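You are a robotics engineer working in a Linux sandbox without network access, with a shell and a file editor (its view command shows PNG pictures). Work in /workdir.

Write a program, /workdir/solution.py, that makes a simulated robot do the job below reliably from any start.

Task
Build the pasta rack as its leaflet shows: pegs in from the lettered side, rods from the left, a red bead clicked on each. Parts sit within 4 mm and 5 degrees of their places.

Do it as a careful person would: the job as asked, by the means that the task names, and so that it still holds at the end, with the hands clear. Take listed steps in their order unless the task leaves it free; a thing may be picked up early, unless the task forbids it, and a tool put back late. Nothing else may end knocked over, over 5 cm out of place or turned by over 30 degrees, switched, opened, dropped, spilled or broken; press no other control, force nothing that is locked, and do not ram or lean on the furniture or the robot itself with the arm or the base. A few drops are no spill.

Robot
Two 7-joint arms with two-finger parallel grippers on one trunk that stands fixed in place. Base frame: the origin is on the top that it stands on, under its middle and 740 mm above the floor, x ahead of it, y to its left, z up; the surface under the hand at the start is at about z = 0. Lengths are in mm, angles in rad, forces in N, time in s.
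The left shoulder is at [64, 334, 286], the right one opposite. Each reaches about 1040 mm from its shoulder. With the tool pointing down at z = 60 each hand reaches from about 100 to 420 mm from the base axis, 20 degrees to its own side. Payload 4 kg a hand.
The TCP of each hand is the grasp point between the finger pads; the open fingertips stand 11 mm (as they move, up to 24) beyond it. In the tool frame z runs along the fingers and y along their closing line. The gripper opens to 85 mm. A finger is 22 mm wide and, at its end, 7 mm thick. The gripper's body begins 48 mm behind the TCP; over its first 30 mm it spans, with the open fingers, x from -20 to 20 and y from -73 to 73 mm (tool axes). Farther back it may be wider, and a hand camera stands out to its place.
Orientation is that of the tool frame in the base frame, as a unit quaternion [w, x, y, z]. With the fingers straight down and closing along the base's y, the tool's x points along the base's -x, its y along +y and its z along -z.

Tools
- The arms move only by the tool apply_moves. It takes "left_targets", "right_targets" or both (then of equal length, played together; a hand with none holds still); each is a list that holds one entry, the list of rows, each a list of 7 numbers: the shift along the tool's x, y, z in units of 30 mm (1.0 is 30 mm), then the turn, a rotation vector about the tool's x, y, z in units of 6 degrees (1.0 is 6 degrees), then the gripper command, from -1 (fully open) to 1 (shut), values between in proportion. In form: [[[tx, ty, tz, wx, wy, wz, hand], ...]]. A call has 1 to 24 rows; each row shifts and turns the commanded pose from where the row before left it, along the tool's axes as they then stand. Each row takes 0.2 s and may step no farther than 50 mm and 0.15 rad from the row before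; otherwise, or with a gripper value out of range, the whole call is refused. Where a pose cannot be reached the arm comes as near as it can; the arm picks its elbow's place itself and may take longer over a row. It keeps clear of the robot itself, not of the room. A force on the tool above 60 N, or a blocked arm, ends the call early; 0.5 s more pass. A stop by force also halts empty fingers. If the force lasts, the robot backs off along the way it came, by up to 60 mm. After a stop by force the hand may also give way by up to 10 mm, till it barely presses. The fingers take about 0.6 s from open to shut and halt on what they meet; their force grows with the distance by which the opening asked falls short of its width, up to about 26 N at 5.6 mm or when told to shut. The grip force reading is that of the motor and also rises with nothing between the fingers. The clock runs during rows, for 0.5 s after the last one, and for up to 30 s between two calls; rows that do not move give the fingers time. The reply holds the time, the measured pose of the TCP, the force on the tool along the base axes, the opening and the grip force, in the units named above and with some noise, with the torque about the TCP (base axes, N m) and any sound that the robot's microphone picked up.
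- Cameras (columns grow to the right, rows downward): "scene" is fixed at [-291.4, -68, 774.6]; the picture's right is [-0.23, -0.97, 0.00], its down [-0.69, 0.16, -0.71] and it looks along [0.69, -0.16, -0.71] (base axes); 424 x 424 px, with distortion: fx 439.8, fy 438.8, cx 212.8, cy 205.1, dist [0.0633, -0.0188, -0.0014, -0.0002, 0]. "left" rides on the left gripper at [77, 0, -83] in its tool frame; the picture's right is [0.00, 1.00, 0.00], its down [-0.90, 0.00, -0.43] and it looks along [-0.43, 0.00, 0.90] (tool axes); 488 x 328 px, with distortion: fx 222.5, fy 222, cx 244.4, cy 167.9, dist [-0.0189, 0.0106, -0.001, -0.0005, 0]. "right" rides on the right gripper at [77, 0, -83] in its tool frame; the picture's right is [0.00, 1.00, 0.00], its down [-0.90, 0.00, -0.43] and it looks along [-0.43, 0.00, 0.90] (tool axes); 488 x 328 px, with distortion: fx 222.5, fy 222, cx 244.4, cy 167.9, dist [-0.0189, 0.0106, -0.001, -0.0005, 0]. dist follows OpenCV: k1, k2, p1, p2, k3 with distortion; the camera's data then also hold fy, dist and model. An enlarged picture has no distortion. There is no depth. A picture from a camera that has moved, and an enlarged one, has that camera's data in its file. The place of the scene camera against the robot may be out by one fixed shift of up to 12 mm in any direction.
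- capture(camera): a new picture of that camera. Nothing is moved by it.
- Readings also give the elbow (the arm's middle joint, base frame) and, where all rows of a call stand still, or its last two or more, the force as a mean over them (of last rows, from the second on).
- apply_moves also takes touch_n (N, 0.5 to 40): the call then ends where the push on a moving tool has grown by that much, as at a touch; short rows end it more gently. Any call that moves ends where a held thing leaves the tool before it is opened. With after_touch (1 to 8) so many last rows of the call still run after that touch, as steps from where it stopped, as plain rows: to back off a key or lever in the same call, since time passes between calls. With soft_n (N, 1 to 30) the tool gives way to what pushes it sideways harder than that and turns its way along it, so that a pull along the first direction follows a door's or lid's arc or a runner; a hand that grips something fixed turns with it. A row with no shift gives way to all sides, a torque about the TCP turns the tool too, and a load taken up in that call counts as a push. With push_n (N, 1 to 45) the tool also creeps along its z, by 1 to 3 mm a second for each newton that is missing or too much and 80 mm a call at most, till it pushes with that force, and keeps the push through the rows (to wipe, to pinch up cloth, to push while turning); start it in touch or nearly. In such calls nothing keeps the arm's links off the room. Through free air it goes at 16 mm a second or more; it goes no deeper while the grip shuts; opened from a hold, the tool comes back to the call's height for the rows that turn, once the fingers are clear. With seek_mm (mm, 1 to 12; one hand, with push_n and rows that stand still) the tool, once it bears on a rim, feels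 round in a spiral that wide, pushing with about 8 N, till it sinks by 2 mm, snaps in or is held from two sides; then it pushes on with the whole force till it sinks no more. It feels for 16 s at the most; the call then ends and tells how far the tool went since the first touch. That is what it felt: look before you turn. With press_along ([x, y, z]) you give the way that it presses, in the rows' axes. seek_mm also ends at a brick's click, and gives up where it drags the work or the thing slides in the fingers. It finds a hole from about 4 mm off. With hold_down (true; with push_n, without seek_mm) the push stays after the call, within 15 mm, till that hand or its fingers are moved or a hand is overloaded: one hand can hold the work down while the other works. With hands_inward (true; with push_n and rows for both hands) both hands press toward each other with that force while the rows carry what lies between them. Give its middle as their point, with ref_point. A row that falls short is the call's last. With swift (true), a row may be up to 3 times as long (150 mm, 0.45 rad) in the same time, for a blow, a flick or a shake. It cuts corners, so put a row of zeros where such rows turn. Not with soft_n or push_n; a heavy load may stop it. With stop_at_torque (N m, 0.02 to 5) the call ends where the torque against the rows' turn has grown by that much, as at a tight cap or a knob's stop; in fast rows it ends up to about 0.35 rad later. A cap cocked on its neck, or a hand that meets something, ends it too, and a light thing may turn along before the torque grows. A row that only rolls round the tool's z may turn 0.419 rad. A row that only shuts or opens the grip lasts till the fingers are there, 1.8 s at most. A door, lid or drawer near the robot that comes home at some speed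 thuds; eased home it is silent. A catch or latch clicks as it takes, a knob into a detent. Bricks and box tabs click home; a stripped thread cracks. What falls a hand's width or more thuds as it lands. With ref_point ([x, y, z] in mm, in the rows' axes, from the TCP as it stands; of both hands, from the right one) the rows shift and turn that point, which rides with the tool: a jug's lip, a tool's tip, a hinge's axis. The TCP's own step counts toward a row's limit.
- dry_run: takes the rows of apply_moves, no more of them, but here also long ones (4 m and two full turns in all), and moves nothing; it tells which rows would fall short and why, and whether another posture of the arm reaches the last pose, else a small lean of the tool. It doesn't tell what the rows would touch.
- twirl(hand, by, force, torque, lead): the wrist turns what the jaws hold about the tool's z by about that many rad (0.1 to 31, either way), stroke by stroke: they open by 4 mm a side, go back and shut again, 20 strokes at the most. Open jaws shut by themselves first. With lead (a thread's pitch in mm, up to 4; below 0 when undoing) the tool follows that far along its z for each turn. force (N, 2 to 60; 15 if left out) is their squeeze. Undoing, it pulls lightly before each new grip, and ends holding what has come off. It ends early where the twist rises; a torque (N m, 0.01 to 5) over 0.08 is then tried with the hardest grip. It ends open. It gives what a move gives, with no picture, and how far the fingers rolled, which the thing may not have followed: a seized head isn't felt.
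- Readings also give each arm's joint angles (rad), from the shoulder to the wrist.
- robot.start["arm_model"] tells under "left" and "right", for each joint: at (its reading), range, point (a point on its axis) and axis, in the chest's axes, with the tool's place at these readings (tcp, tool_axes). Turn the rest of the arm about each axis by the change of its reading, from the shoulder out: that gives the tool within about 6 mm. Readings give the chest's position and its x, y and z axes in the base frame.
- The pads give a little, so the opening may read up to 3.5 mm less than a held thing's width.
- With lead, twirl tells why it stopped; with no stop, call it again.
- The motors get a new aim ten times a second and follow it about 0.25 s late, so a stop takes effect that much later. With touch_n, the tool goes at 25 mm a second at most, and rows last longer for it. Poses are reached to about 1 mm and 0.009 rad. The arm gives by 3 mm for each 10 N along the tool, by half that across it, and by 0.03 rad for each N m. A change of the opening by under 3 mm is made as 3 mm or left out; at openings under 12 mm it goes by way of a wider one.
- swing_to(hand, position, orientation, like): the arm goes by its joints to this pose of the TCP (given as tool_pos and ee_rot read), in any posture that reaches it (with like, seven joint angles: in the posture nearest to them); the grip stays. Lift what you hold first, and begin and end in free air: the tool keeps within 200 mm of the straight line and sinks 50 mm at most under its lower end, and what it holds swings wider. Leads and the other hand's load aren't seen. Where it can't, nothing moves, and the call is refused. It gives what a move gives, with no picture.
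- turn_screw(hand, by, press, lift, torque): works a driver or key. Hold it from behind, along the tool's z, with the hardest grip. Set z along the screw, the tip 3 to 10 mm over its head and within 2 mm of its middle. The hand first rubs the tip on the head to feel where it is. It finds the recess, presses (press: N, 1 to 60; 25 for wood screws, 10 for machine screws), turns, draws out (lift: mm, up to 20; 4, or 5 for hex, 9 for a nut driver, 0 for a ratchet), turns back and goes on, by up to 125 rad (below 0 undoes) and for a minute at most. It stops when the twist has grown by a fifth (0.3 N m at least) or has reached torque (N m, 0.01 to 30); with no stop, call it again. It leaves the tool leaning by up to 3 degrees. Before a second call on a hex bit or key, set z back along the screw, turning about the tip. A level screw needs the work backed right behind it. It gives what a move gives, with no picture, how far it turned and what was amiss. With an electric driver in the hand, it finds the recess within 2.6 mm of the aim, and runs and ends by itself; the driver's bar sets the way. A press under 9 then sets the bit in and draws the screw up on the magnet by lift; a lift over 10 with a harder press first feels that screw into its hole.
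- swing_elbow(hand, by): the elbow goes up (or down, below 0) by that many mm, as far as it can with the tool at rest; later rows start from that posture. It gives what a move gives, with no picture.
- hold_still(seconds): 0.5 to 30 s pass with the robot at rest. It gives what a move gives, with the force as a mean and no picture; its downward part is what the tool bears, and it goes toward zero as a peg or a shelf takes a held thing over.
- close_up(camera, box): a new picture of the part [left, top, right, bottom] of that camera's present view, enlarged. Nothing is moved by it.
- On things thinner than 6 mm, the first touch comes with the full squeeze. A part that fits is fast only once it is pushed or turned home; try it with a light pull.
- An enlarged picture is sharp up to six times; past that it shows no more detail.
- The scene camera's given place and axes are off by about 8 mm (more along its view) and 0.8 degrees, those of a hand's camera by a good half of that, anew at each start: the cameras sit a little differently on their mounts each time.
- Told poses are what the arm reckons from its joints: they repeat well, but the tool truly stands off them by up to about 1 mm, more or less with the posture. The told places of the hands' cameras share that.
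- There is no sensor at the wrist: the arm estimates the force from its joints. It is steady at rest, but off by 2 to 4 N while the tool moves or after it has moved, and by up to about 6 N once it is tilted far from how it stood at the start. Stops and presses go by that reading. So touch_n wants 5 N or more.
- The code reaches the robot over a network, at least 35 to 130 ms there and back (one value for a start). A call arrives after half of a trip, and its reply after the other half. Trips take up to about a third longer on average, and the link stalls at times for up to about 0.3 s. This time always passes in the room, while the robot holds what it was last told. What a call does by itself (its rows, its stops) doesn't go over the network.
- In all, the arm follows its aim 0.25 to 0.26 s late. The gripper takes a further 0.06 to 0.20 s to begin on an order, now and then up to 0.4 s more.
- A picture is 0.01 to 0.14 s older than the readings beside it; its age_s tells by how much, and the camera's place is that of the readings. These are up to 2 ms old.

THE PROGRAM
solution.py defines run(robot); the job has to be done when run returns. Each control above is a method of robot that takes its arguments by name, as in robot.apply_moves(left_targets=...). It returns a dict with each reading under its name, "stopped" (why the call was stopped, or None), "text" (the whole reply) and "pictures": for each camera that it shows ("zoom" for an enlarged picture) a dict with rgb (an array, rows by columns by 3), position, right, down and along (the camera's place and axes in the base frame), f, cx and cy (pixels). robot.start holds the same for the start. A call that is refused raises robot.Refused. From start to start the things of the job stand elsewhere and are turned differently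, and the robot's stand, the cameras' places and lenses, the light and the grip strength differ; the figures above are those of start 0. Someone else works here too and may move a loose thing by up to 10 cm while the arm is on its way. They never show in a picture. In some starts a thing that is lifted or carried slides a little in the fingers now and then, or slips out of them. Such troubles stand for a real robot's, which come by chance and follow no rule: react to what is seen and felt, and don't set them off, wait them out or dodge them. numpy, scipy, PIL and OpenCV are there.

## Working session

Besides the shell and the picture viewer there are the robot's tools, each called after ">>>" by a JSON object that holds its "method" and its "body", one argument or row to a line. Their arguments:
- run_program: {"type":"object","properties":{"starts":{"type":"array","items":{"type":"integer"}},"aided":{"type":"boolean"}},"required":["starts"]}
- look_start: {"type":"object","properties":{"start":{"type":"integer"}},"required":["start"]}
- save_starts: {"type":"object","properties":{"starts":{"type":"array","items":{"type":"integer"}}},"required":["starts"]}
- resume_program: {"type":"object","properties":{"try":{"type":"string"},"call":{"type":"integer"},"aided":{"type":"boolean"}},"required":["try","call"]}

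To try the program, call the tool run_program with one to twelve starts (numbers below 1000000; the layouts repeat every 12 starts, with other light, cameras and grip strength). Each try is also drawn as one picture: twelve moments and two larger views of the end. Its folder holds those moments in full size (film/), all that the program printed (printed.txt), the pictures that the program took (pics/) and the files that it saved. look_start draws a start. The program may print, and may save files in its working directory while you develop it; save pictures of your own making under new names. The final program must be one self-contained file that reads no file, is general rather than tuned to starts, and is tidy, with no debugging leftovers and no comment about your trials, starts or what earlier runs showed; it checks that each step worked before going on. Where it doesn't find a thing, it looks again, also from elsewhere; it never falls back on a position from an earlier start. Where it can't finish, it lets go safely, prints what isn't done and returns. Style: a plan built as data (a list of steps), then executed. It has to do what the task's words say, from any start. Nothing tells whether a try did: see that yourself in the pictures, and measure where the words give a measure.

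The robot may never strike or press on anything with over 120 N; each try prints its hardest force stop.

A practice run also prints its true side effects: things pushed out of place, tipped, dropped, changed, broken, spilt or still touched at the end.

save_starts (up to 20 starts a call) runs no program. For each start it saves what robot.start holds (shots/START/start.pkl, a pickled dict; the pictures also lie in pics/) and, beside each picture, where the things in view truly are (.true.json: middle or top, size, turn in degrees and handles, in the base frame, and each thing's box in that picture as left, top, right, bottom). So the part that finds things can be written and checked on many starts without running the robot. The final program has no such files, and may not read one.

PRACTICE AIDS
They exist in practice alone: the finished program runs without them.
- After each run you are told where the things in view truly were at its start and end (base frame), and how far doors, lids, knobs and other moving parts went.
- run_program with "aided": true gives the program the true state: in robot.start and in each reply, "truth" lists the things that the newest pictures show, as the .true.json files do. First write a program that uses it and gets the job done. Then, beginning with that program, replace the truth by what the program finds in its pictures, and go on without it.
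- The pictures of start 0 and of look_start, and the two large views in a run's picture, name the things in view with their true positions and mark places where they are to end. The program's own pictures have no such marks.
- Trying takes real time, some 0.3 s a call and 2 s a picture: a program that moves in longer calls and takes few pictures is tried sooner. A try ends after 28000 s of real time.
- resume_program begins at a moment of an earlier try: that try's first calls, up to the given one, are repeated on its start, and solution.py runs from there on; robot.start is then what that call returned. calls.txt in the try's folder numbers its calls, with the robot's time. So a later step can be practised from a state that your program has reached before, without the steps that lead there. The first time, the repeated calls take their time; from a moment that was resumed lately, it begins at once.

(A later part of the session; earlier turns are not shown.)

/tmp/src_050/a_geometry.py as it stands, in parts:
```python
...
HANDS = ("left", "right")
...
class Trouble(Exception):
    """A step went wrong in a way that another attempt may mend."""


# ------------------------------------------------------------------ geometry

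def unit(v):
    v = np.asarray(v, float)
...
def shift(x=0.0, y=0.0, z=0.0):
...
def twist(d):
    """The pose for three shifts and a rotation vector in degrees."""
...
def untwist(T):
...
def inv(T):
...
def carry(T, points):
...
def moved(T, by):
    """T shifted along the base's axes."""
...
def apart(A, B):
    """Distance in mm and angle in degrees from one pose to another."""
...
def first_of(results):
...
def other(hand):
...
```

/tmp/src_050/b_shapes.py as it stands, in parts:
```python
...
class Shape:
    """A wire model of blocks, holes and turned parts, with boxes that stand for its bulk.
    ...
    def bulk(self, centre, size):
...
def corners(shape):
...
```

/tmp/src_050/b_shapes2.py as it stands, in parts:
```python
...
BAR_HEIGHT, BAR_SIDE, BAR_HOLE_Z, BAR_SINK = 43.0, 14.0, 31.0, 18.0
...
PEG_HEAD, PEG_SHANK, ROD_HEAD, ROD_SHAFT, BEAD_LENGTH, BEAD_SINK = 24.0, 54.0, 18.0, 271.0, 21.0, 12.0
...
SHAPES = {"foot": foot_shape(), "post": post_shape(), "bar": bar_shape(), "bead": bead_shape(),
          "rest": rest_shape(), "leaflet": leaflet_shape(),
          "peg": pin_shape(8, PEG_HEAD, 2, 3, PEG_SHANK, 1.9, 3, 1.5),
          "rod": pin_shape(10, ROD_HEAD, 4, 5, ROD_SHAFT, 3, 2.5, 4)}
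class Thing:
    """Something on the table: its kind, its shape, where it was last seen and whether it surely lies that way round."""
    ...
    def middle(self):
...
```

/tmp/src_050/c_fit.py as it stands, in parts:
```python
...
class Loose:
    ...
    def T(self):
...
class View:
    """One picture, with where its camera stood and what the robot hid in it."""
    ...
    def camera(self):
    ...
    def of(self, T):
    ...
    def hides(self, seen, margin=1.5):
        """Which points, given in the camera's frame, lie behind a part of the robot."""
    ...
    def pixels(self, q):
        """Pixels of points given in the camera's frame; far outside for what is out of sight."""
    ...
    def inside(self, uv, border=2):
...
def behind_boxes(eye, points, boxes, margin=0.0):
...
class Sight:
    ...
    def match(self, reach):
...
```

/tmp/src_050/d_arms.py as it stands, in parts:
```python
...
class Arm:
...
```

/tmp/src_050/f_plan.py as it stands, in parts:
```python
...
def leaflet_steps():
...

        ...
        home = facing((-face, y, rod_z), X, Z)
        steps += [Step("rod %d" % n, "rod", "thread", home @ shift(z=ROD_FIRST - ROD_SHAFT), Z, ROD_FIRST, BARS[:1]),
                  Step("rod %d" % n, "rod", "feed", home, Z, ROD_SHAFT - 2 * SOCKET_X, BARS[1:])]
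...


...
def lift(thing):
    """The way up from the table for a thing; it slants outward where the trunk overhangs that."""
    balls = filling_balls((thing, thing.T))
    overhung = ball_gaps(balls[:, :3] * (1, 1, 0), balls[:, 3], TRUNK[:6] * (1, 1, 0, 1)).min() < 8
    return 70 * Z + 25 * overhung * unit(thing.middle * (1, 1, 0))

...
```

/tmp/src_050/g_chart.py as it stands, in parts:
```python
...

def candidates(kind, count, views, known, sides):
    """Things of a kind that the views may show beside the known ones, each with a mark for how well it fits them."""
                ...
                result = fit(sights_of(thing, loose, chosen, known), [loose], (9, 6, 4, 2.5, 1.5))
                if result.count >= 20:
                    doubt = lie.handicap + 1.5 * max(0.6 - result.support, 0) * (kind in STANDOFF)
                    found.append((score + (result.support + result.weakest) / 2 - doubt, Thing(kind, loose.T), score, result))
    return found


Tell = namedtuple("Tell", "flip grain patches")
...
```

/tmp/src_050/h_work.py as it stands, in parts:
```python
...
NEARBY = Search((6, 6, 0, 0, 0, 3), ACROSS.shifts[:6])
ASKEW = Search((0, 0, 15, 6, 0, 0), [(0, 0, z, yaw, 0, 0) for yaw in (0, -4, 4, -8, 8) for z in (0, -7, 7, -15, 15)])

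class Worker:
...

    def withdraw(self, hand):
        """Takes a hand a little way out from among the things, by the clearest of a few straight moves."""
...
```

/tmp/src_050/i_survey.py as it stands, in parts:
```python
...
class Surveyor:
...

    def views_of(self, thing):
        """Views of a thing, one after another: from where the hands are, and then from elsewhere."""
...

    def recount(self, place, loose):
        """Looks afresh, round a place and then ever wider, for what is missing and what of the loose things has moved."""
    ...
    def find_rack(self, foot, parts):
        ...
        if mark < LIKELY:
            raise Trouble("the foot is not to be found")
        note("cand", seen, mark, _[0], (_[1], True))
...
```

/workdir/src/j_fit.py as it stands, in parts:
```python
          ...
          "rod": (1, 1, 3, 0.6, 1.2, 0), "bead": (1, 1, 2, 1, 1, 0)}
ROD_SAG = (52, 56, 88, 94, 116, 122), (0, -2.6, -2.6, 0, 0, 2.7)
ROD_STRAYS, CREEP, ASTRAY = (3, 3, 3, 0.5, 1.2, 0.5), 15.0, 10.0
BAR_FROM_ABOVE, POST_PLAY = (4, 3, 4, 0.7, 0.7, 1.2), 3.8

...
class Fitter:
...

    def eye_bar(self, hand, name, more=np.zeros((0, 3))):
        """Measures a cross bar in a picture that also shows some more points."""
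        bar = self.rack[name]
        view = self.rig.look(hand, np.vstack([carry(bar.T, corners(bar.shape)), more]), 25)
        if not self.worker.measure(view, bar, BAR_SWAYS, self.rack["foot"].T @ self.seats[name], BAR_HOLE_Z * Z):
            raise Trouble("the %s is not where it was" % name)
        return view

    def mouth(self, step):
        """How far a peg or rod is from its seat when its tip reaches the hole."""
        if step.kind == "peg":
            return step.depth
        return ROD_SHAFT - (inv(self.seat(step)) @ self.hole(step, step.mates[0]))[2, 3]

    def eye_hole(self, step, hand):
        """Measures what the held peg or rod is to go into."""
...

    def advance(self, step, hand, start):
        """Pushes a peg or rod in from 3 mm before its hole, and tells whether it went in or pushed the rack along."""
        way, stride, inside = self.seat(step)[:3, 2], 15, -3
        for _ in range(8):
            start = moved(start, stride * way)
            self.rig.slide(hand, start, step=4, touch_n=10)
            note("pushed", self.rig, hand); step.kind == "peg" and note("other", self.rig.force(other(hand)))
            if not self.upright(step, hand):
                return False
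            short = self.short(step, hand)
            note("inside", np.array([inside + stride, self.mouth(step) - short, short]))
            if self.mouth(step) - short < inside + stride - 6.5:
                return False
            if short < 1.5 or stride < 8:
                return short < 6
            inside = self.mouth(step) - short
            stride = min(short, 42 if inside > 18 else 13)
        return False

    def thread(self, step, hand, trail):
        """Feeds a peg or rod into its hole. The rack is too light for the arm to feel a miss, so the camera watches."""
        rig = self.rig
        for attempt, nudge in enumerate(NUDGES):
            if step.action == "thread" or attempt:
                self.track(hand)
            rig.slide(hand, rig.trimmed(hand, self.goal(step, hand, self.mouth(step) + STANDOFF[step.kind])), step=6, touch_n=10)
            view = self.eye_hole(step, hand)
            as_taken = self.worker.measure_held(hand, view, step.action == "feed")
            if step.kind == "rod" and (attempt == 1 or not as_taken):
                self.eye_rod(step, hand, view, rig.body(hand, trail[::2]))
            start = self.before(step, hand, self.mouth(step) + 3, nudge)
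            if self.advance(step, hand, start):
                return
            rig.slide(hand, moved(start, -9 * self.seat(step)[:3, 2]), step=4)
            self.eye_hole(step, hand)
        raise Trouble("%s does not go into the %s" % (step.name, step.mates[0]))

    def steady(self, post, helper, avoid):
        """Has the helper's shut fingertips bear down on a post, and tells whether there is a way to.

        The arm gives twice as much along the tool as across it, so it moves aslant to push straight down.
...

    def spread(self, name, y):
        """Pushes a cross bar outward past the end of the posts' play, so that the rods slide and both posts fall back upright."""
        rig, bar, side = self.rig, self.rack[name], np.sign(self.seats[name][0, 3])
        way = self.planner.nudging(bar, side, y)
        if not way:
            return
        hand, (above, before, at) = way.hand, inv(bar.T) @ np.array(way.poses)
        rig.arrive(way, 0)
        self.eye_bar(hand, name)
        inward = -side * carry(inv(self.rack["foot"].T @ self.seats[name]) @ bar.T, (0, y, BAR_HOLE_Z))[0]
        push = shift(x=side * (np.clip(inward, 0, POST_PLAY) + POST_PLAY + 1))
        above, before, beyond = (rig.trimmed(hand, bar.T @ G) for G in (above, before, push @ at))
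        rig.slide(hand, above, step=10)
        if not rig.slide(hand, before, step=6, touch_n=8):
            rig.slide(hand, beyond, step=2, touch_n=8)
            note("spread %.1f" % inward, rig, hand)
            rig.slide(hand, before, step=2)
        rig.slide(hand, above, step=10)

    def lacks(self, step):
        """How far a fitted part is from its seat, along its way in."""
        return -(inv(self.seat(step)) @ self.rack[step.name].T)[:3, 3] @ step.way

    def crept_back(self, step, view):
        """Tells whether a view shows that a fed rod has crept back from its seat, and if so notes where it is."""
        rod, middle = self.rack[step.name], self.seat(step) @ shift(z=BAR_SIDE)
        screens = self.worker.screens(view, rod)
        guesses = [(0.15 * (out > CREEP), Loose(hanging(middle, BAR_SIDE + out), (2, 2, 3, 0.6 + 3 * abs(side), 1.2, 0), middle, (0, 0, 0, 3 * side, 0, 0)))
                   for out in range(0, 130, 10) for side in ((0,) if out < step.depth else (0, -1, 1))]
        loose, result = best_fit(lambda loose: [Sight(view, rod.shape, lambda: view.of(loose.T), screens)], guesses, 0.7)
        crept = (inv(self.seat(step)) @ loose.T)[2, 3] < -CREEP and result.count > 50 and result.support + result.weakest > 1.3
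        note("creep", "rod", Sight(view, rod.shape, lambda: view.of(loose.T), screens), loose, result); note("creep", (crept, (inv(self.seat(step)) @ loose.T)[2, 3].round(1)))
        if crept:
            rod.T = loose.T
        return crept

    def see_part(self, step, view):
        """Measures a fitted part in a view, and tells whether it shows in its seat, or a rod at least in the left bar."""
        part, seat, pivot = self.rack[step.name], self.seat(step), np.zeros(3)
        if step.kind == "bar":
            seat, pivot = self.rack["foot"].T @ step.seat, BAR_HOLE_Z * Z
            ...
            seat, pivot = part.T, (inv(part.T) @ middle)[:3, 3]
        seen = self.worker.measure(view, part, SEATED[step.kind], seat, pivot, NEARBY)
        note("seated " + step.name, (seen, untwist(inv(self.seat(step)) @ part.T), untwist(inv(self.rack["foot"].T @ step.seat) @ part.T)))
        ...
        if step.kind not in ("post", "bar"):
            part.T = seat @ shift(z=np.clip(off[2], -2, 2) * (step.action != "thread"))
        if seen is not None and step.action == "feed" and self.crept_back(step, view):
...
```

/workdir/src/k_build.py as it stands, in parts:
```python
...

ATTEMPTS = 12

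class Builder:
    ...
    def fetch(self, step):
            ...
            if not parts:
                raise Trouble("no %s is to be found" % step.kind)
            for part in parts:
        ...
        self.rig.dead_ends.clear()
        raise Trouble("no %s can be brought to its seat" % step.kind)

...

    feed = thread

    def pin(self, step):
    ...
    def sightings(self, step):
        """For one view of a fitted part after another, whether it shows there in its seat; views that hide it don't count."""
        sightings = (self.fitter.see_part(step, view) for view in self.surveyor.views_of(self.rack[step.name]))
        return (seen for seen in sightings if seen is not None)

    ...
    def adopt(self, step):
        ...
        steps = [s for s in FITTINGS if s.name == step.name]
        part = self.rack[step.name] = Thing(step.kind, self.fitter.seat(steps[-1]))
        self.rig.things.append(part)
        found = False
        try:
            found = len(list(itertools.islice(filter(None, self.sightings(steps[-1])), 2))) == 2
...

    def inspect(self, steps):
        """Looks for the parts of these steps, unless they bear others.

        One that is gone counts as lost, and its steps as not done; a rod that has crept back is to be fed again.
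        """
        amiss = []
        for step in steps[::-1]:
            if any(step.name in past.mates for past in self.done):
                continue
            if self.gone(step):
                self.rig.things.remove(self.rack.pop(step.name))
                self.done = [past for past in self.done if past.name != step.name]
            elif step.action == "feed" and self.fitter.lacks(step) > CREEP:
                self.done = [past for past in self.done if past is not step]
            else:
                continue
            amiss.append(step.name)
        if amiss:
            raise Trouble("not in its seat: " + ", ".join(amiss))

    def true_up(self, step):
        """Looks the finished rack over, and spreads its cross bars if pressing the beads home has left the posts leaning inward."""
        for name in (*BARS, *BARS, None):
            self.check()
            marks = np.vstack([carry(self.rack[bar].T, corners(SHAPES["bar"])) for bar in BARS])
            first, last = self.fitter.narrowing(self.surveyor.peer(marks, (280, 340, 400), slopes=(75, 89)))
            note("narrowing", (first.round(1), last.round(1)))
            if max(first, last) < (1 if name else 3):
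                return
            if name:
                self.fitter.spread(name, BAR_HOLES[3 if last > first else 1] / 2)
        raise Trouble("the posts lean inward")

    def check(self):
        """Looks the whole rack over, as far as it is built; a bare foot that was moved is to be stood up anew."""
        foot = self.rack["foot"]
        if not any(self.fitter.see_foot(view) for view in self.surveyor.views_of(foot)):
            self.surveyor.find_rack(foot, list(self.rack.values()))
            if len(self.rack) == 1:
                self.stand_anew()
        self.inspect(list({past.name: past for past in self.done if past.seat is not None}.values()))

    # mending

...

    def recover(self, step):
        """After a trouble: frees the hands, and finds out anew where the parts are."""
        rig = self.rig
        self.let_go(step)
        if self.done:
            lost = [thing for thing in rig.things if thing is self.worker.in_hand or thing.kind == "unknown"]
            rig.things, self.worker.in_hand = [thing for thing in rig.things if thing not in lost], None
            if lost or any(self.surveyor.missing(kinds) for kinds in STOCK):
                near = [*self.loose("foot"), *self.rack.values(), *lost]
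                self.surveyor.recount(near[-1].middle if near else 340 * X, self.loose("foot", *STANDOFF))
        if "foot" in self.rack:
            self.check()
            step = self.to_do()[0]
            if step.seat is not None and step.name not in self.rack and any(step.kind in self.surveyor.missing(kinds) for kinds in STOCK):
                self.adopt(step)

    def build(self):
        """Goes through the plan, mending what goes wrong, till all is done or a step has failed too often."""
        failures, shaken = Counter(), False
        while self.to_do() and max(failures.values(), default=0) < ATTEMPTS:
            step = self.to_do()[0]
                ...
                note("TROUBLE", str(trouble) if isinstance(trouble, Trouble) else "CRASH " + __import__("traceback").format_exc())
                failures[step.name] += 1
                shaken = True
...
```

```bash
cd /workdir; cat dev/x21.py | head -40; sed -n 1,95p src/c_fit.py
```

```text
exec(open('/workdir/dev/lib.py').read())
import re,os
def pics_of(run):
    d='/workdir/runs/'+run
    calls=[l.split() for l in open(d+'/calls.txt') if re.match(r'\d+ ',l)]
    takes=[int(c[0]) for c in calls if c[3] in ('capture','close_up')]
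    files=sorted((f for f in glob.glob(d+'/pics/*.png') if not f.split('/')[-1].startswith('000_')),key=lambda f:int(f.split('/')[-1].split('_')[0]))
    return dict(zip(takes,(f[:-4] for f in files)))
def cases(run):
    cks=sorted(int(os.path.basename(f)[:4]) for f in glob.glob('/workdir/runs/%s/ck/*.pkl'%run)); P=pics_of(run); cur=''
    for l in open('/workdir/runs/%s/log.txt'%run):
        m=re.match(r'#(\d+) STEP (.*) [\d.]+$',l)
        if m: cur=m.group(2)
        m=re.match(r'#(\d+) seated (rod \d)',l)
        if m and cur!=m.group(2)+' thread':
            n=int(m.group(1)); ck=min([c for c in cks if c>=n],default=cks[-1])
            yield n,m.group(2),ck,P[n]
def view_for(b,pic,n,ck):
    rig=b.rig; p=picload(pic); out=[]
    for h in HANDS:
        d=np.linalg.norm(rig.eye(h)-p['position'])
        out.append((d,View(p,rig.mounts[h],h,rig.lens[h],rig.opening(h))))
    out.sort(key=lambda e:e[0])
    return [out[0][1]] if out[0][0]<3 else [o[1] for o in out]
if __name__=='__main__':
  for run in sys.argv[1:]:
    for n,name,ck,pic in cases(run):
        b=load_ck(run,ck)
        if name not in b.rack: continue
        step=[s for s in FITTINGS if s.name==name][-1]; f=b.fitter; rod=b.rack[name]; best=None
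        for view in view_for(b,pic,n,ck):
            middle=f.seat(step)@shift(z=BAR_SIDE); screens=b.worker.screens(view,rod); sc=[]
            for out in range(0,120,10):
                s=-1
                for yaw in (0,) if out<45 else (0,-3,3):
                    l=Loose(middle@turn(Y,np.interp(out+BAR_SIDE,*ROD_SAG))@turn(X,yaw)@shift(z=-BAR_SIDE-out),(2,2,3,.6,1.2,0),middle)
                    S=[Sight(view,rod.shape,lambda:view.of(l.T),screens)]
                    if len(S[0].outline()[0])<20: continue
                    r=fit(S,[l]); s=max(s,(r.support+r.weakest)/2-.01*l.strain)
                sc.append(s)


# ------------------------------------------------------------------ pictures and edge fitting

class Loose:
    """A pose that a fit may adjust, each of its six freedoms by about its leeway.

    The freedoms are along and about the axes of the pivot, a pose given like T itself.
    """

    def __init__(self, T, leeway, pivot=None, start=(0, 0, 0, 0, 0, 0)):
        self.pivot = T if pivot is None else pivot
        self.rest, self.leeway, self.d = inv(self.pivot) @ T, np.array(leeway, float), np.array(start, float)
        self.doubt = self.leeway.copy()

    @property
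    def T(self):
        return self.pivot @ twist(self.d) @ self.rest

    @property
    def strain(self):
        return ((self.d / np.maximum(self.leeway, 1e-6)) ** 2).sum()


class View:
    """One picture, with where its camera stood and what the robot hid in it."""

    def __init__(self, picture, mount, hand=None, lens=None, opening=0.0, balls=NO_BALLS):
        self.rgb = np.asarray(picture["rgb"])
        self.height, self.width = self.rgb.shape[:2]
        axes = np.column_stack([picture["right"], picture["down"], picture["along"]])
        self.told = pose(picture["position"], Rotation.from_matrix(axes).as_matrix())
        self.f = np.array([picture["f"], picture.get("fy", picture["f"])], float)
        self.centre = np.array([picture["cx"], picture["cy"]], float) - 0.5
        self.dist = picture.get("dist")
        self.mount, self.hand, self.lens, self.opening, self.balls = mount, hand, lens, opening, balls
        self.slack = Loose(np.eye(4), (0.4, 0.4, 0.4, 0.1, 0.1, 0.1))
        self.subject, self.blurred = None, {}

    @property
    def camera(self):
        return self.told @ self.mount.T @ self.slack.T

    @property
    def tool(self):
        """The pose of the tool that bears this camera."""
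        return self.told @ inv(self.lens)

    def of(self, T):
        return inv(self.camera) @ T

    def of_held(self, T):
        return inv(self.lens @ self.mount.T) @ T

    def hides(self, seen, margin=1.5):
        """Which points, given in the camera's frame, lie behind a part of the robot."""
        hidden = behind_balls(self.camera[:3, 3], carry(self.camera, seen), self.balls)
        if self.hand:
            camera = self.lens @ self.mount.T
            hidden |= behind_boxes(camera[:3, 3], carry(camera, seen), finger_boxes(self.opening), margin)
        return hidden

    def pixels(self, q):
        """Pixels of points given in the camera's frame; far outside for what is out of sight."""
        depth = np.maximum(q[..., 2:], 1e-3)
        xy = q[..., :2] / depth
        r2 = (xy ** 2).sum(-1, keepdims=True)
        if self.dist is not None:
            k1, k2, p1, p2 = self.dist[:4]
            x, y = xy[..., :1], xy[..., 1:]
            xy = xy * (1 + k1 * r2 + k2 * r2 ** 2) + np.concatenate(
                [2 * p1 * x * y + p2 * (r2 + 2 * x * x), 2 * p2 * x * y + p1 * (r2 + 2 * y * y)], -1)
        return np.where(r2 < 2.5, xy * self.f + self.centre, -1e4)

    def project(self, points):
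        return self.pixels(carry(inv(self.camera), points))

    def inside(self, uv, border=2):
        return ((uv >= border) & (uv <= np.array([self.width, self.height]) - 1 - border)).all(-1)


def sample(image, uv):
    uv = np.asarray(uv, np.float32)
    flat = uv.reshape(-1, 2)
    rows = -(-len(flat) // 1000)
    padded = np.zeros((max(rows, 1) * 1000, 2), np.float32)
    padded[:len(flat)] = flat
    out = cv2.remap(image, padded.reshape(-1, 1000, 2), None, cv2.INTER_LINEAR, borderMode=cv2.BORDER_REPLICATE)
    return out.reshape((-1,) + image.shape[2:])[:len(flat)].reshape(uv.shape[:-1] + image.shape[2:])


def behind_box(eye, points, centre, half):
    """Whether the sight line from the eye to each point passes through an upright box."""
    ray = points - eye
    ray = np.where(np.abs(ray) < 1e-9, 1e-9, ray)
```

```bash
cd /workdir; cp -r src /tmp/src_before_fix; cat > /tmp/e1.py <<'E'
import sys; sys.path.insert(0,'/workdir/dev')
from ed import *
# phantom small parts
rep('g_chart.py','''def candidates(kind, count, views, known, sides):''','''def exposure(thing, views, known):
    """The greatest share of a thing that one of the views shows past the robot and the known things."""
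    core, boxes = filling_balls((thing, thing.T))[:, :3], boxes_of(known)

    def shows(view):
        seen = carry(inv(view.camera), core)
        return view.inside(view.pixels(seen)) & ~view.hides(seen) & ~behind_boxes(view.camera[:3, 3], core, boxes)

    return max(shows(view).mean() for view in views)


def candidates(kind, count, views, known, sides):''')
rep('g_chart.py','''                if result.count >= 20:
                    doubt = lie.handicap + 1.5 * max(0.6 - result.support, 0) * (kind in STANDOFF)
                    found.append((score + (result.support + result.weakest) / 2 - doubt, Thing(kind, loose.T), score, result))
''','''                if result.count >= 20:
                    thing, mark = Thing(kind, loose.T), score + (result.support + result.weakest) / 2 - lie.handicap
                    if kind in STANDOFF:
                        mark -= 1.5 * (max(0.6 - result.support, 0) + max(0.6 - exposure(thing, chosen, known), 0))
                    found.append((mark, thing, score, result))
''')
# lift
rep('f_plan.py','''it slants outward where the trunk overhangs that."""
    balls = filling_balls((thing, thing.T))
''','''it slants outward where the trunk overhangs that or the fingers on it."""
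    balls = np.vstack([filling_balls((thing, thing.T)), (*thing.middle, 40)])
''')
rep('f_plan.py','Z, ROD_FIRST, BARS[:1]),','Z, ROD_FIRST, BARS),')
E
python /tmp/e1.py; cat > /tmp/x102.py <<'E'
sys_argv=None
src=open('/workdir/dev/x21.py').read().split("if __name__")[0]; exec(src)
def views_of_run(run,b,lo,hi):
    P=pics_of(run); rig=b.rig; out=[]
    calls={int(l.split()[0]):l for l in open('/workdir/runs/%s/calls.txt'%run) if re.match(r'\d+ ',l)}
    for n,f in P.items():
        if lo<=n<=hi:
            h='left' if 'left' in calls[n] else 'right'
            out.append(View(picload(f),rig.mounts[h],h,rig.lens[h],85.))
    return out
if __name__=='__main__':
  for run in sys.argv[1:]:
    ck=sorted(int(os.path.basename(f)[:4]) for f in glob.glob('/workdir/runs/%s/ck/*.pkl'%run))[1]
    b=load_ck(run,ck); views=views_of_run(run,b,1,ck); print(run,ck,len(views))
    for kind in ('peg','bead'):
        known=[t for t in b.rig.things if t.kind not in ('peg',kind)]
        c=sorted(candidates(kind,2 if kind=='peg' else 5,views,known,b.rig.edges),key=lambda e:-e[0]); last=[]
        for m,t,s,r in c:
            if m>0.7 and all(np.linalg.norm(t.middle-p)>15 for p in last):
                last.append(t.middle); print('  ',kind,t.middle.round(),'mark %.2f score %.2f sup %.2f exp %.2f'%(m,s,r.support,exposure(t,best_views(views,t,4),known)))
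    for t in b.rig.things:
        if t.kind in ('rod','bar','post'): print('  ',t.kind,'%.2f'%exposure(t,best_views(views,t,4),[k for k in b.rig.things if k is not t]),end='')
    print()
E
grep -m2 "capture\|close_up" runs/050_start102/calls.txt; python /tmp/x102.py 050_start102 050_start96
```

```text
8 19.6 s capture
12 25.0 s capture
050_start102 89 17
   peg [ 359. -302.    8.] mark 1.37 score 0.48 sup 0.82 exp 1.00
   peg [ 366. -400.    8.] mark 1.29 score 0.40 sup 0.86 exp 1.00
   peg [ 620. -283.    8.] mark 0.76 score 0.61 sup 0.95 exp 0.00
   bead [ 228. -319.   10.] mark 1.37 score 0.70 sup 0.67 exp 1.00
   bead [ 226. -398.   10.] mark 1.30 score 0.70 sup 0.62 exp 1.00
   bead [ 332. -306.   11.] mark 0.79 score 0.52 sup 0.51 exp 1.00
   bead [ 121. -196.   10.] mark 0.74 score 0.58 sup 0.44 exp 1.00
   bead [ 261. -160.   10.] mark 0.72 score 0.47 sup 0.44 exp 1.00
   bead [ 188. -148.   11.] mark 0.70 score 0.57 sup 0.43 exp 1.00
   rod 1.00   rod 1.00   rod 1.00   rod 1.00   rod 1.00   post 1.00   post 1.00   bar 1.00   bar 1.00
050_start96 123 18
   peg [ 681. -565.    8.] mark 1.54 score 0.72 sup 0.67 exp 1.00
   peg [ 767. -607.    8.] mark 1.50 score 0.73 sup 0.67 exp 1.00
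   peg [ 847. -254.    8.] mark 0.83 score 0.66 sup 0.97 exp 0.00
   bead [ 444. -445.   10.] mark 1.63 score 0.84 sup 0.77 exp 1.00
   bead [ 444. -527.   11.] mark 1.07 score 0.71 sup 0.51 exp 1.00
   bead [ 499. -483.   10.] mark 1.04 score 0.77 sup 0.47 exp 1.00
   bead [ 389. -616.   10.] mark 0.99 score 0.81 sup 0.42 exp 1.00
   bead [ 758. -632.   10.] mark 0.96 score 0.64 sup 0.49 exp 1.00
   bead [ 536. -509.   10.] mark 0.95 score 0.77 sup 0.44 exp 1.00
   bead [ 665. -588.   10.] mark 0.77 score 0.49 sup 0.48 exp 1.00
   rod 1.00   rod 1.00   rod 1.00   rod 1.00   rod 1.00   post 1.00   post 1.00   bar 1.00   bar 1.00
```

```bash
cd /workdir; cat > /tmp/e2.py <<'E'
import sys; sys.path.insert(0,'/workdir/dev')
from ed import *
# --- gentle spread
rep('j_fit.py','BAR_FROM_ABOVE, POST_PLAY = (4, 3, 4, 0.7, 0.7, 1.2), 3.8','BAR_FROM_ABOVE, BAR_PLAY = (4, 3, 4, 0.7, 0.7, 1.2), np.array([5, 5, 0, 0, 0, 2])\nSPREAD, JAMMED, PEG_OUT = 2.6, 15.0, 3.0')
rep('j_fit.py','(0, -2.6, -2.6, 0, 0, 2.7)','(0, -2.6, -2.6, 0, 0, 3.2)')
between('j_fit.py','    def spread(self, name, y):','    def lacks(self, step):','''    def spread(self, name, y):
        """Pushes a cross bar outward by less than its post's play: the rods draw the other post to the end of its own, and slide."""
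        rig, bar, side = self.rig, self.rack[name], np.sign(self.seats[name][0, 3])
        way = self.planner.nudging(bar, side, y)
        if not way:
            return
        hand, holds = way.hand, inv(bar.T) @ np.array(way.poses)
        rig.arrive(way, 0)
        self.eye_bar(hand, name)
        above, before, at = (rig.trimmed(hand, bar.T @ G) for G in holds)
        rig.slide(hand, above, step=10)
        if not rig.slide(hand, before, step=6, touch_n=8):
            self.eye_bar(hand, name)
            outward, was, lacking = side * bar.T[:3, 0], carry(bar.T, BAR_HOLE_Z * Z), SPREAD
            for most in (SPREAD, 1, 1):
                at = moved(at, min(lacking, most) * outward)
                stopped = rig.slide(hand, at, step=2, touch_n=8)
                self.eye_bar(hand, name)
                lacking = SPREAD - (carry(bar.T, BAR_HOLE_Z * Z) - was) @ outward
                note("spread lacks %.1f" % lacking, rig, hand)
                if stopped or lacking < 0.8:
                    break
            rig.slide(hand, before, step=2)
        rig.slide(hand, above, step=10)

    def tap_home(self, step):
        """Pushes a peg that has crept out back into its seat, with shut fingertips."""
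        rig, peg = self.rig, self.rack[step.name]
        lead_in = (0, 0, -self.lacks(step) - 25),
        ways = (self.planner.pressing(hand, self.seat(step) @ shift(z=-PEG_HEAD), [t for t in rig.things if t is not peg], lead_in=lead_in) for hand in HANDS)
        way = min(filter(None, ways), key=lambda way: way.cost, default=None)
        if way:
            G = inv(self.seat(step)) @ way.poses[1]
            rig.arrive(way, 0)
            self.track(way.hand)
            rig.slide(way.hand, rig.trimmed(way.hand, self.seat(step) @ shift(z=0.5) @ G), step=3, touch_n=8)
            note("tapped", rig, way.hand)
            rig.slide(way.hand, way.poses[0], step=10)
            peg.T = self.seat(step)

''')
# --- the rack follows a bar that is beyond its play
between('j_fit.py','    def eye_bar(self, hand, name','    def mouth(self, step):','''    def eye_bar(self, hand, name, more=np.zeros((0, 3))):
        """Measures a cross bar in a picture that also shows some more points; beyond its play, the whole rack has moved with it."""
        bar, seat = self.rack[name], self.rack["foot"].T @ self.seats[name]
        view = self.rig.look(hand, np.vstack([carry(bar.T, corners(bar.shape)), more]), 25)
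        if not self.worker.measure(view, bar, BAR_SWAYS, seat, BAR_HOLE_Z * Z):
            raise Trouble("the %s is not where it was" % name)
        pivot = seat @ shift(z=BAR_HOLE_Z)
        off = untwist(inv(pivot) @ bar.T @ shift(z=BAR_HOLE_Z)) * (BAR_PLAY > 0)
        change = pivot @ twist(off - np.clip(off, -BAR_PLAY, BAR_PLAY)) @ inv(pivot)
        if (np.abs(off) > BAR_PLAY).any(): note("rack follows", off)
        for part in self.rack.values():
            part.T = part.T if part is bar else change @ part.T
        return view

''')
# --- jams
between('j_fit.py','    def advance(self, step, hand, start):','    def steady(self','''    def advance(self, step, hand, start):
        """Pushes a peg or rod in from 3 mm before its hole; gives None if it went home, else how deep it got before it pushed the rack along."""
        way, stride, inside = self.seat(step)[:3, 2], 15, -3
        for _ in range(8):
            start = moved(start, stride * way)
            self.rig.slide(hand, start, step=4, touch_n=10)
            note("pushed", self.rig, hand)
            if not self.upright(step, hand):
                break
            short = self.short(step, hand)
            note("inside", np.array([inside + stride, self.mouth(step) - short, short]))
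            if self.mouth(step) - short < inside + stride - 6.5:
                break
            if short < 1.5 or stride < 8:
                return None if short < 6 else inside
            inside = self.mouth(step) - short
            stride = min(short, 42 if inside > 18 else 13)
        return inside

    def thread(self, step, hand, trail):
        """Feeds a peg or rod into its hole. The rack is too light for the arm to feel a miss, so the camera watches."""
        rig = self.rig
        for attempt, nudge in enumerate(NUDGES):
            if step.action == "thread" or attempt:
                self.track(hand)
            rig.slide(hand, rig.trimmed(hand, self.goal(step, hand, self.mouth(step) + STANDOFF[step.kind])), step=6, touch_n=10)
            view = self.eye_hole(step, hand)
            as_taken = self.worker.measure_held(hand, view, step.action == "feed")
            if step.kind == "rod" and (attempt == 1 or not as_taken):
                self.eye_rod(step, hand, view, rig.body(hand, trail[::2]))
            start = self.before(step, hand, self.mouth(step) + 3, nudge)
            stuck = self.advance(step, hand, start)
            if stuck is None:
                return
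            rig.slide(hand, moved(start, -9 * self.seat(step)[:3, 2]), step=4)
            self.eye_hole(step, hand)
            if step.kind == "rod" and stuck > JAMMED:
                break
        raise Trouble("%s does not go into the %s" % (step.name, step.mates[0]))

    def feed(self, step, hand, trail):
        """Lifts a regripped rod level, makes sure that it slides in the left bar, and threads it through the right one."""
        rig, bar, short = self.rig, self.rack[step.mates[0]], self.short(step, hand)
        rig.slide(hand, rig.trimmed(hand, self.goal(step, hand, short)), step=6)
        was = bar.T
        rig.slide(hand, rig.trimmed(hand, self.goal(step, hand, short - 45)), step=6, touch_n=10)
        upright = self.upright(step, hand)
        note("drawn", (upright, apart(bar.T, was)))
        if not upright or apart(bar.T, was)[0] > ASTRAY:
            raise Trouble("%s jams in the left cross bar" % step.name)
        self.thread(step, hand, trail)

''')
rep('k_build.py','''    feed = thread
''','''    def feed(self, step):
        self.fit_part(step, self.fitter.feed)
''')
# --- pegs that creep out
rep('h_work.py','ASKEW = Search(','ALONG = Search((6, 6, 5, 0, 0, 3), NEARBY.shifts + [(0, 0, z, 0, 0, 0) for z in range(-35, 15, 7)])\nASKEW = Search(')
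rep('j_fit.py','seen = self.worker.measure(view, part, SEATED[step.kind], seat, pivot, NEARBY)','seen = self.worker.measure(view, part, SEATED[step.kind], seat, pivot, ALONG if step.kind == "peg" else NEARBY)')
rep('j_fit.py','''part.T = seat @ shift(z=np.clip(off[2], -2, 2) * (step.action != "thread"))''','''part.T = seat @ shift(z=np.clip(off[2], -step.depth if step.kind == "peg" else -2, 2) * (step.action != "thread"))''')
E
python /tmp/e2.py; grep -n "PEG_HEAD\|ROD_HEAD" src/b_shapes*.py | head -5; sed -n 95,248p src/c_fit.py
```

```text
src/b_shapes2.py:7:PEG_HEAD, PEG_SHANK, ROD_HEAD, ROD_SHAFT, BEAD_LENGTH, BEAD_SINK = 24.0, 54.0, 18.0, 271.0, 21.0, 12.0
src/b_shapes2.py:70:          "peg": pin_shape(8, PEG_HEAD, 2, 3, PEG_SHANK, 1.9, 3, 1.5),
src/b_shapes2.py:71:          "rod": pin_shape(10, ROD_HEAD, 4, 5, ROD_SHAFT, 3, 2.5, 4)}
    ray = np.where(np.abs(ray) < 1e-9, 1e-9, ray)
    a, b = (centre - half - eye) / ray, (centre + half - eye) / ray
    enter, leave = np.minimum(a, b).max(-1), np.maximum(a, b).min(-1)
    return (enter < leave) & (enter < 1) & (leave > 0)


def behind_boxes(eye, points, boxes, margin=0.0):
    """Whether the sight line from the eye to each point passes through one of the placed boxes."""
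    hidden = np.zeros(len(points), bool)
    for frame, half, *_ in boxes:
        hidden |= behind_box(carry(frame, eye), carry(frame, points), 0, half + margin)
    return hidden


def behind_balls(eye, points, balls):
    """Whether the sight line from the eye to each point passes through one of the balls."""
    centres, length = balls[:, :3] - eye, np.linalg.norm(points - eye, axis=1, keepdims=True)
    along = (points - eye) / length @ centres.T
    return (((centres ** 2).sum(1) - along ** 2 < balls[:, 3] ** 2) & (along > 0) & (along < length)).any(1)


class Sight:
    """A shape in a view; place() gives its pose in that camera's frame."""

    def __init__(self, view, shape, place, screens=()):
        self.view, self.shape, self.place, self.screens = view, shape, place, screens

    def outline(self):
        """The points of the shape's edges that should show, with their tangents and edge numbers."""
        T = self.place()
        points, tangents, edge = self.shape.outline(inv(T)[:3, 3])
        seen = carry(T, points)
        keep = self.view.inside(self.view.pixels(seen), 4) & ~self.view.hides(seen)
        for shape, place, margin in self.screens:
            back = inv(place())
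            for centre, half in shape.boxes:
                keep &= ~behind_box(back[:3, 3], carry(back, seen), centre, half + margin)
        return points[keep], tangents[keep], edge[keep]

    def profiles(self, reach):
        """Edge strength across each outline point, out to reach mm on both sides.

        A cylinder's sides are referred to its axis, as its apparent width says little about its distance.
        """
        rim, tangents, edge = self.outline()
        points = np.where(((edge < 0) & (tangents[:, 2] > 0.999))[:, None], rim * Z, rim)
        T, view = self.place(), self.view
        uv, anchor = view.pixels(carry(T, rim)), view.pixels(carry(T, points))
        along = view.pixels(carry(T, points + tangents * 0.1)) - anchor
        along /= np.linalg.norm(along, axis=1, keepdims=True) + 1e-9
        normal = along[:, ::-1] * (1, -1)
        scale = view.f[0] / np.median(carry(T, points)[:, 2]) if len(points) else 1.0
        span = max(reach * scale, 2.5)
        step = max(0.5, round(span / 7.5) / 4)
        offsets = np.arange(-np.ceil(span / step), np.ceil(span / step) + 1) * step
        if step not in view.blurred:
            view.blurred[step] = cv2.GaussianBlur(view.rgb.astype(np.float32), (0, 0), max(0.8, step))
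        image = view.blurred[step]
        line = uv[:, None] + offsets[:, None] * normal[:, None]
        gap = max(0.75, step) * normal[:, None]
        sides = [sum(sample(image, line + side * gap + k * along[:, None]) for k in (-2, 0, 2)) / 3
                 for side in (-1, 1)]
        change = (sides[1] - sides[0]) / (np.maximum(sides[0], sides[1]).mean(-1, keepdims=True) + 25)
        grey = change.mean(-1)
        strength = np.sqrt(grey ** 2 + 4 * ((change - grey[..., None]) ** 2).mean(-1))
        steep = np.linalg.norm(sides[1] - sides[0], axis=-1)
        strength[~view.inside(line)] = 0
        return points, edge, anchor, normal, offsets, strength, steep, scale

    def match(self, reach):
        """Pairs each outline point with the likeliest edge in the picture."""
        points, edge, uv, normal, offsets, strength, steep, self.scale = self.profiles(reach)
        peak = np.zeros_like(strength)
        peak[:, 1:-1] = (steep[:, 1:-1] >= steep[:, :-2]) & (steep[:, 1:-1] > steep[:, 2:])
        worth = np.sqrt(np.minimum(strength, 0.25))
        shared = np.zeros_like(worth)
        for number in np.unique(edge):
            rows = edge == number
            shared[rows] = cv2.blur(worth[rows], (3, 9))
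        score = peak * (strength > 0.02) * worth * shared * np.exp(-0.8 * (offsets / offsets[-1]) ** 2)
        best = np.clip(score.argmax(1), 1, len(offsets) - 2)
        rows = np.arange(len(points))
        found = score[rows, best] > 0
        a, b, c = (steep[rows, best + k] for k in (-1, 0, 1))
        fine = np.clip(0.5 * (a - c) / np.minimum(a - 2 * b + c, -1e-6), -0.5, 0.5)
        offset = offsets[best] + fine * (offsets[1] - offsets[0])
        self.points, self.normal, self.target = points, normal, uv + offset[:, None] * normal
        self.trust = np.minimum(strength[rows, best] / 0.1, 1.0) * found

    def errors(self):
        return ((self.view.pixels(carry(self.place(), self.points)) - self.target) * self.normal).sum(1)


class Fit(namedtuple("Fit", "support weakest count")):
    @property
    def good(self):
        return self.support > 0.55 and self.weakest > 0.17 and self.count >= 12


def adjust(sights, looses, reach):
    """Adjusts the loose poses till the outlines' points lie on the edges that they were paired with, within about reach.

    Tells what share of the edges was met: in all, and among those that bear on the worst freedom.
    """
    free = [(loose, k) for loose in looses for k in range(6) if loose.leeway[k] > 0]
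    leeway, now = np.array([(loose.leeway[k], loose.d[k]) for loose, k in free]).T
    scale = np.concatenate([np.full(len(s.points), s.scale) for s in sights])
    trust = np.concatenate([s.trust for s in sights])
    noise = 1.5 + 0.6 * scale
    errors = np.concatenate([s.errors() for s in sights])
    slopes = np.zeros((len(errors), len(free)))
    for column, (loose, k) in enumerate(free):
        loose.d[k] += 0.01
        slopes[:, column] = (np.concatenate([s.errors() for s in sights]) - errors) / 0.01
        loose.d[k] -= 0.01
    slopes[np.abs(slopes) > 1e3] = 0
    step = np.zeros(len(free))
    for share, pull in ((1.0, 0.1), (0.6, 0.1), (0.4, 0.1), (0.3, 0.1), (0.25, 0.1), (0.25, 1.0)):
        width = np.maximum(share * reach * scale, 0.6 + 0.1 * scale)
        weight = trust / noise ** 2 / (1 + ((errors + slopes @ step) / width) ** 2) ** 2
        hessian = slopes.T @ (slopes * weight[:, None]) + np.diag(pull / leeway ** 2)
        step = -np.linalg.solve(hessian, slopes.T @ (weight * errors) + pull * now / leeway ** 2)
    for (loose, k), change, doubt in zip(free, step, np.sqrt(np.diag(np.linalg.inv(hessian)))):
        loose.d[k] += change
        loose.doubt[k] = doubt
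    met = np.minimum(2 * trust, 1) / (1 + ((errors + slopes @ step) / (0.8 + 0.6 * scale)) ** 4)
    slopes, blind = slopes / noise[:, None], np.eye(len(free)) / 1.5 ** 2
    shares = np.linalg.eigvals(np.linalg.solve(slopes.T @ slopes + blind, slopes.T @ (slopes * met[:, None]) + blind))
    return Fit(met.sum() / max(len(met), 1), shares.real.min(), len(met))


def fit(sights, looses, reaches=(6, 4, 2.5, 1.5, 1, 0.7)):
    """Pairs outlines with edges and adjusts the loose poses, in turn and ever more narrowly."""
    for reach in reaches:
        for sight in sights:
            sight.match(reach)
        result = adjust(sights, looses, reach)
    return result


def best_fit(sights, guesses, enough=0.9):
    """Fits from one guess after another, till one is good enough, and gives the best.

    A guess is a handicap and a loose pose; sights(loose) gives the sights that depend on it.
    """
    best = -np.inf, None, None
    for handicap, loose in guesses:
        result = fit(sights(loose), [loose])
        score = (result.support + result.weakest) / 2 - handicap - 0.01 * loose.strain
        if score > best[0]:
            best = score, loose, result
        if score > enough:
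            break
    return best[1:]
```

```bash
cd /workdir; cat > /tmp/e3.py <<'E'
import sys; sys.path.insert(0,'/workdir/dev')
from ed import *
between('i_survey.py','    def views_of(self, thing):','    def recount(self','''    def views_at_hand(self, thing):
        """Views of a thing from where the hands are."""
        rig, points = self.rig, carry(thing.T, corners(thing.shape))
        for hand in sorted(HANDS, key=lambda hand: np.linalg.norm(rig.eye(hand) - thing.middle)):
            shows = rig.would_see(hand, carry(inv(rig.tool(hand)), points), rig.opening(hand), rig.load[hand])
            if shows.mean() > 0.45 and np.linalg.norm(rig.eye(hand) - thing.middle) < 480:
                yield rig.look(hand, points, 25)

    def views_around(self, thing):
        """Views of a thing from one side after another."""
        views = []
        while len(views) < 3 and self.look_over(thing, views, slopes=(35, 50, 65, 80)):
            yield views[-1]

''')
rep('h_work.py','''    def withdraw(self, hand):''','''    def stand_back(self, rack):
        """Lifts the hands away from a rack that may have moved, and gives what room round it they can now keep out of."""
        rig, foot = self.rig, rack[0].T
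        points = carry(inv(foot), np.vstack([carry(part.T, corners(part.shape)) for part in rack]))
        low, high = points.min(0), points.max(0)
        rooms = [Thing("room", foot, Shape().bulk((low + high) / 2, high - low + (2 * margin, 2 * margin, 30))) for margin in (70, 45, 20)]

        def gap(hand, room):
            balls = rig.body(hand)
            return box_gaps(boxes_of([room])[0], balls[:, :3], balls[:, 3]).min()

        for hand in HANDS:
            now, space = rig.tool(hand), rig.space(hand, partner=rig.body(other(hand)))
            if gap(hand, rooms[0]) < 20:
                ups = (moved(now, max(high[2] + 70 - now[2, 3], 30) * Z - back * now[:3, 2] * (1, 1, 0)) for back in (0, 80, 160))
                way = first_of(rig.way(hand, [now, up], space, rig.joints(hand)[None]) for up in ups)
                note("rise", (hand, bool(way), round(gap(hand, rooms[0]))))
                if way:
                    rig.slide(hand, way.poses[1], step=5, touch_n=10)
        note("room", [min(round(gap(hand, room)) for hand in HANDS) for room in rooms])
        return [room for room in rooms if all(gap(hand, room) > 5 for hand in HANDS)][:1]

    def withdraw(self, hand):''')
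rep('j_fit.py','''            rig.slide(way.hand, way.poses[0], step=10)
            peg.T = self.seat(step)
''','''            rig.slide(way.hand, way.poses[0], step=10)
            self.track(way.hand)
            peg.T = self.seat(step)
''')
rep('k_build.py','ATTEMPTS = 12','ATTEMPTS, TROUBLES = 12, 45')
rep('k_build.py','''        sightings = (self.fitter.see_part(step, view) for view in self.surveyor.views_of(self.rack[step.name]))
''','''        part = self.rack[step.name]
        views = itertools.chain(self.surveyor.views_at_hand(part), self.surveyor.views_around(part))
        sightings = (self.fitter.see_part(step, view) for view in views)
''')
between('k_build.py','    def inspect(self, steps):','    # mending','''    def inspect(self, steps):
        """Looks for the parts of these steps, unless they bear others.

        One that is gone counts as lost, and its steps as not done; a peg that has crept out is pushed back, a rod is to be fed again.
        """
        fitter, amiss = self.fitter, []
        for step in steps[::-1]:
            if any(step.name in past.mates for past in self.done):
                continue
            gone = self.gone(step)
            if not gone and step.kind == "peg" and fitter.lacks(step) > PEG_OUT:
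                fitter.tap_home(step)
                gone = self.gone(step)
            if gone:
                self.rig.things.remove(self.rack.pop(step.name))
                self.done = [past for past in self.done if past.name != step.name]
            elif step.action == "feed" and fitter.lacks(step) > CREEP:
                self.done = [past for past in self.done if past is not step]
            elif step.kind != "peg" or fitter.lacks(step) < 2 * PEG_OUT:
                continue
            amiss.append(step.name)
        if amiss:
            raise Trouble("not in its seat: " + ", ".join(amiss))

    def true_up(self, step):
        """Looks the finished rack over, and spreads its cross bars if pressing the beads home has left the posts leaning inward."""
        for pushes_left in (4, 3, 2, 1, 0):
            self.check()
            marks = np.vstack([carry(self.rack[bar].T, corners(SHAPES["bar"])) for bar in BARS])
            first, last = self.fitter.narrowing(self.surveyor.peer(marks, (280, 340, 400), slopes=(75, 89)))
            note("narrowing", (first.round(1), last.round(1)))
            if max(first, last) < (2 if pushes_left else 3.5):
                return
            if pushes_left:
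                self.fitter.spread(BARS[0], np.sign(last - first) * BAR_PITCH * (1.5 if abs(last - first) > 1.5 else 0.5))
        raise Trouble("the posts lean inward")

    def locate(self):
        """Measures the foot anew, keeping well off the rack till it is found; a bare foot that was moved is to be stood up anew."""
        foot, rack, surveyor = self.rack["foot"], list(self.rack.values()), self.surveyor
        if any(map(self.fitter.see_foot, surveyor.views_at_hand(foot))):
            return
        self.rig.things += self.worker.stand_back(rack)
        try:
            if not any(map(self.fitter.see_foot, surveyor.views_around(foot))):
                surveyor.find_rack(foot, rack)
                if len(rack) == 1:
                    self.stand_anew()
        finally:
            self.rig.things = [thing for thing in self.rig.things if thing.kind != "room"]

    def fitted(self):
        """The last step that was done for each part on the foot."""
        return list({past.name: past for past in self.done if past.seat is not None}.values())

    def check(self):
        """Looks the whole rack over, as far as it is built."""
        self.locate()
        self.inspect(self.fitted())

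''')
between('k_build.py','    def recover(self, step):','    def build(self):','''    def recover(self, step):
        """After a trouble: frees the hands, and finds out anew where the parts are."""
        rig = self.rig
        self.let_go(step)
        if not self.done:
            return
        lost = [thing for thing in rig.things if thing is self.worker.in_hand or thing.kind == "unknown"]
        rig.things, self.worker.in_hand = [thing for thing in rig.things if thing not in lost], None
        if self.rack:
            self.locate()
        if lost or any(self.surveyor.missing(kinds) for kinds in STOCK):
            near = [*self.loose("foot"), *self.rack.values(), *lost]
            self.surveyor.recount(near[-1].middle if near else 340 * X, self.loose("foot", *STANDOFF))
        self.inspect(self.fitted())
        step = self.to_do()[0]
        if self.rack and step.seat is not None and step.name not in self.rack and any(step.kind in self.surveyor.missing(kinds) for kinds in STOCK):
            self.adopt(step)

''')
rep('k_build.py','''        while self.to_do() and max(failures.values(), default=0) < ATTEMPTS:''','''        while self.to_do() and max(failures.values(), default=0) < ATTEMPTS and sum(failures.values()) < TROUBLES:''')
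rep('k_build.py','failures[step.name] += 1','failures[step.name] += 3 if isinstance(trouble, Want) else 1')
rep('k_build.py','raise Trouble("no %s is to be found" % step.kind)','raise Want("no %s is to be found" % step.kind)')
rep('k_build.py','raise Trouble("no %s can be brought to its seat" % step.kind)','raise Want("no %s can be brought to its seat" % step.kind)')
rep('i_survey.py','raise Trouble("the foot is not to be found")','raise Want("the foot is not to be found")')
rep('a_geometry.py','''another attempt may mend."""
''','''another attempt may mend."""


class Want(Trouble):
    """A part can't be found or reached, which few more attempts will change."""
''')
E
python /tmp/e3.py; grep -n "BAR_HOLES" src/b_shapes*.py; grep -n "views_of\|def first_of" -A0 src/*.py dev/y2.py dev/y3.py dev/notes.py; cat dev/y2.py dev/y3.py; sed -n 1,99p src/a_geometry.py | grep -n "def first_of" -A3
```

```text
src/b_shapes2.py:6:BAR_HOLES = (-88.0, -44.0, 0.0, 44.0, 88.0)
src/b_shapes2.py:30:    for y, side in itertools.product(BAR_HOLES, (-1, 1)):
src/a_geometry.py:98:def first_of(results):


RESUME=None
def checkpoint(b):
    rig=b.rig; th=rig.things
    st=dict(things=[(t.kind,t.T) for t in th],rack={n:th.index(t) for n,t in b.rack.items() if t in th},done=[[i for i,s in enumerate(PLAN) if s is p][0] for p in b.done],
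        place=b.place,walls=rig.walls,edges=rig.edges,mounts={h:(m.d,m.doubt) for h,m in rig.mounts.items()},aim=rig.aim,bias=rig.bias,asked=rig.asked,
        reading={k:v for k,v in rig.reading.items() if k!='pictures'},n=rig.robot.n,random=rig.random)
    if not os.path.exists('ck'): os.mkdir('ck')
    pickle.dump(st,open('ck/%04d.pkl'%rig.robot.n,'wb'))
def restore(robot,d,n):
    st=pickle.load(open('%s/ck/%04d.pkl'%(d,n),'rb')); robot.start=pickle.load(open(d+'/start.pkl','rb')); robot.n=st['n']
    b=Builder(robot); rig=b.rig
    rig.things=[Thing(k,T) for k,T in st['things']]; b.rack.update({n:rig.things[i] for n,i in st['rack'].items()}); b.done=[PLAN[i] for i in st['done']]
    b.place=st['place']
    for k in 'walls edges aim bias asked reading random'.split(): setattr(rig,k,st[k])
    for h,(m,doubt) in st['mounts'].items(): rig.mounts[h].d[:]=m; rig.mounts[h].doubt[:]=doubt
    return b
import os,traceback
_note=note
def note(tag,*a):
    if tag.startswith('STEP') and BUILDER[0]:
        checkpoint(BUILDER[0]); log('======== cpu %.0f'%time.process_time())
    _note(tag,*a)
BUILDER=[None]
def run(robot):
    robot=Counted(robot); LOG[0]=open('log.txt','w')
    b=restore(robot,*RESUME) if RESUME else Builder(robot)
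    pickle.dump(robot.start,open('start.pkl','wb'))
    RIG[0]=b.rig; BUILDER[0]=b
    try:
        b.build(); b.finish()
    except Exception:
        log(traceback.format_exc()); print(traceback.format_exc()[-900:])
    print('t=%.0f calls %d cpu %.0f'%(b.rig.reading['clock'],robot.n,time.process_time()))

def truth_line(rig, tag):
    r = rig.robot.capture(camera='scene'); tr = r.get('truth')
    pickle.dump(tr, open('truth_%04d.pkl' % rig.robot.n, 'wb'))
    log('#%d TRUTH %s' % (rig.robot.n, tag))
def offsets(f, name):
    home = f.rack['foot'].T @ f.seats[name]
    return carry(inv(home) @ f.rack[name].T, [(0, y, BAR_HOLE_Z) for y in (-88, 88)])[:, 0]
def run(robot):
    robot=Counted(robot); LOG[0]=open('log.txt','w')
    b=restore(robot,*RESUME); RIG[0]=rig=b.rig; f=b.fitter
    try:
        rig.call('hold_still', seconds=0.5)
        log('resumed', [rig.tool(h)[:3,3]-rig.aim[h][:3,3] for h in HANDS])
        truth_line(rig, 'start')
        b.true_up(None)
        b.done.append(PLAN[-1]); b.finish(); truth_line(rig,'end')
    except Exception:
        log(traceback.format_exc()); print(traceback.format_exc()[-900:])
98:def first_of(results):
99-    return next(filter(None, results), None)
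```

```bash
cd /workdir; python - <<'E'
import sys; sys.path.insert(0,'/workdir/dev')
from ed import *
rep('k_build.py','np.sign(last - first) * BAR_PITCH * (1.5 if abs(last - first) > 1.5 else 0.5))','BAR_HOLES[3 if last > first else 1] * (1.5 if abs(last - first) > 1.5 else 0.5))')
s=open('/workdir/dev/y3.py').read()
s=s.replace("        b.true_up(None)\n","        sp=f.spread\n        def spread(*a):\n            sp(*a); truth_line(rig,'spread')\n        f.spread=spread\n        b.true_up(None)\n")
open('/workdir/dev/y3.py','w').write(s)
E
dev/build.sh dev/proto.py dev/notes.py dev/y2.py dev/y3.py; echo "RESUME=('/workdir/runs/046_start88',882)" >> solution.py; python -c "import ast;ast.parse(open('solution.py').read())"
```

```text
(no output)
```

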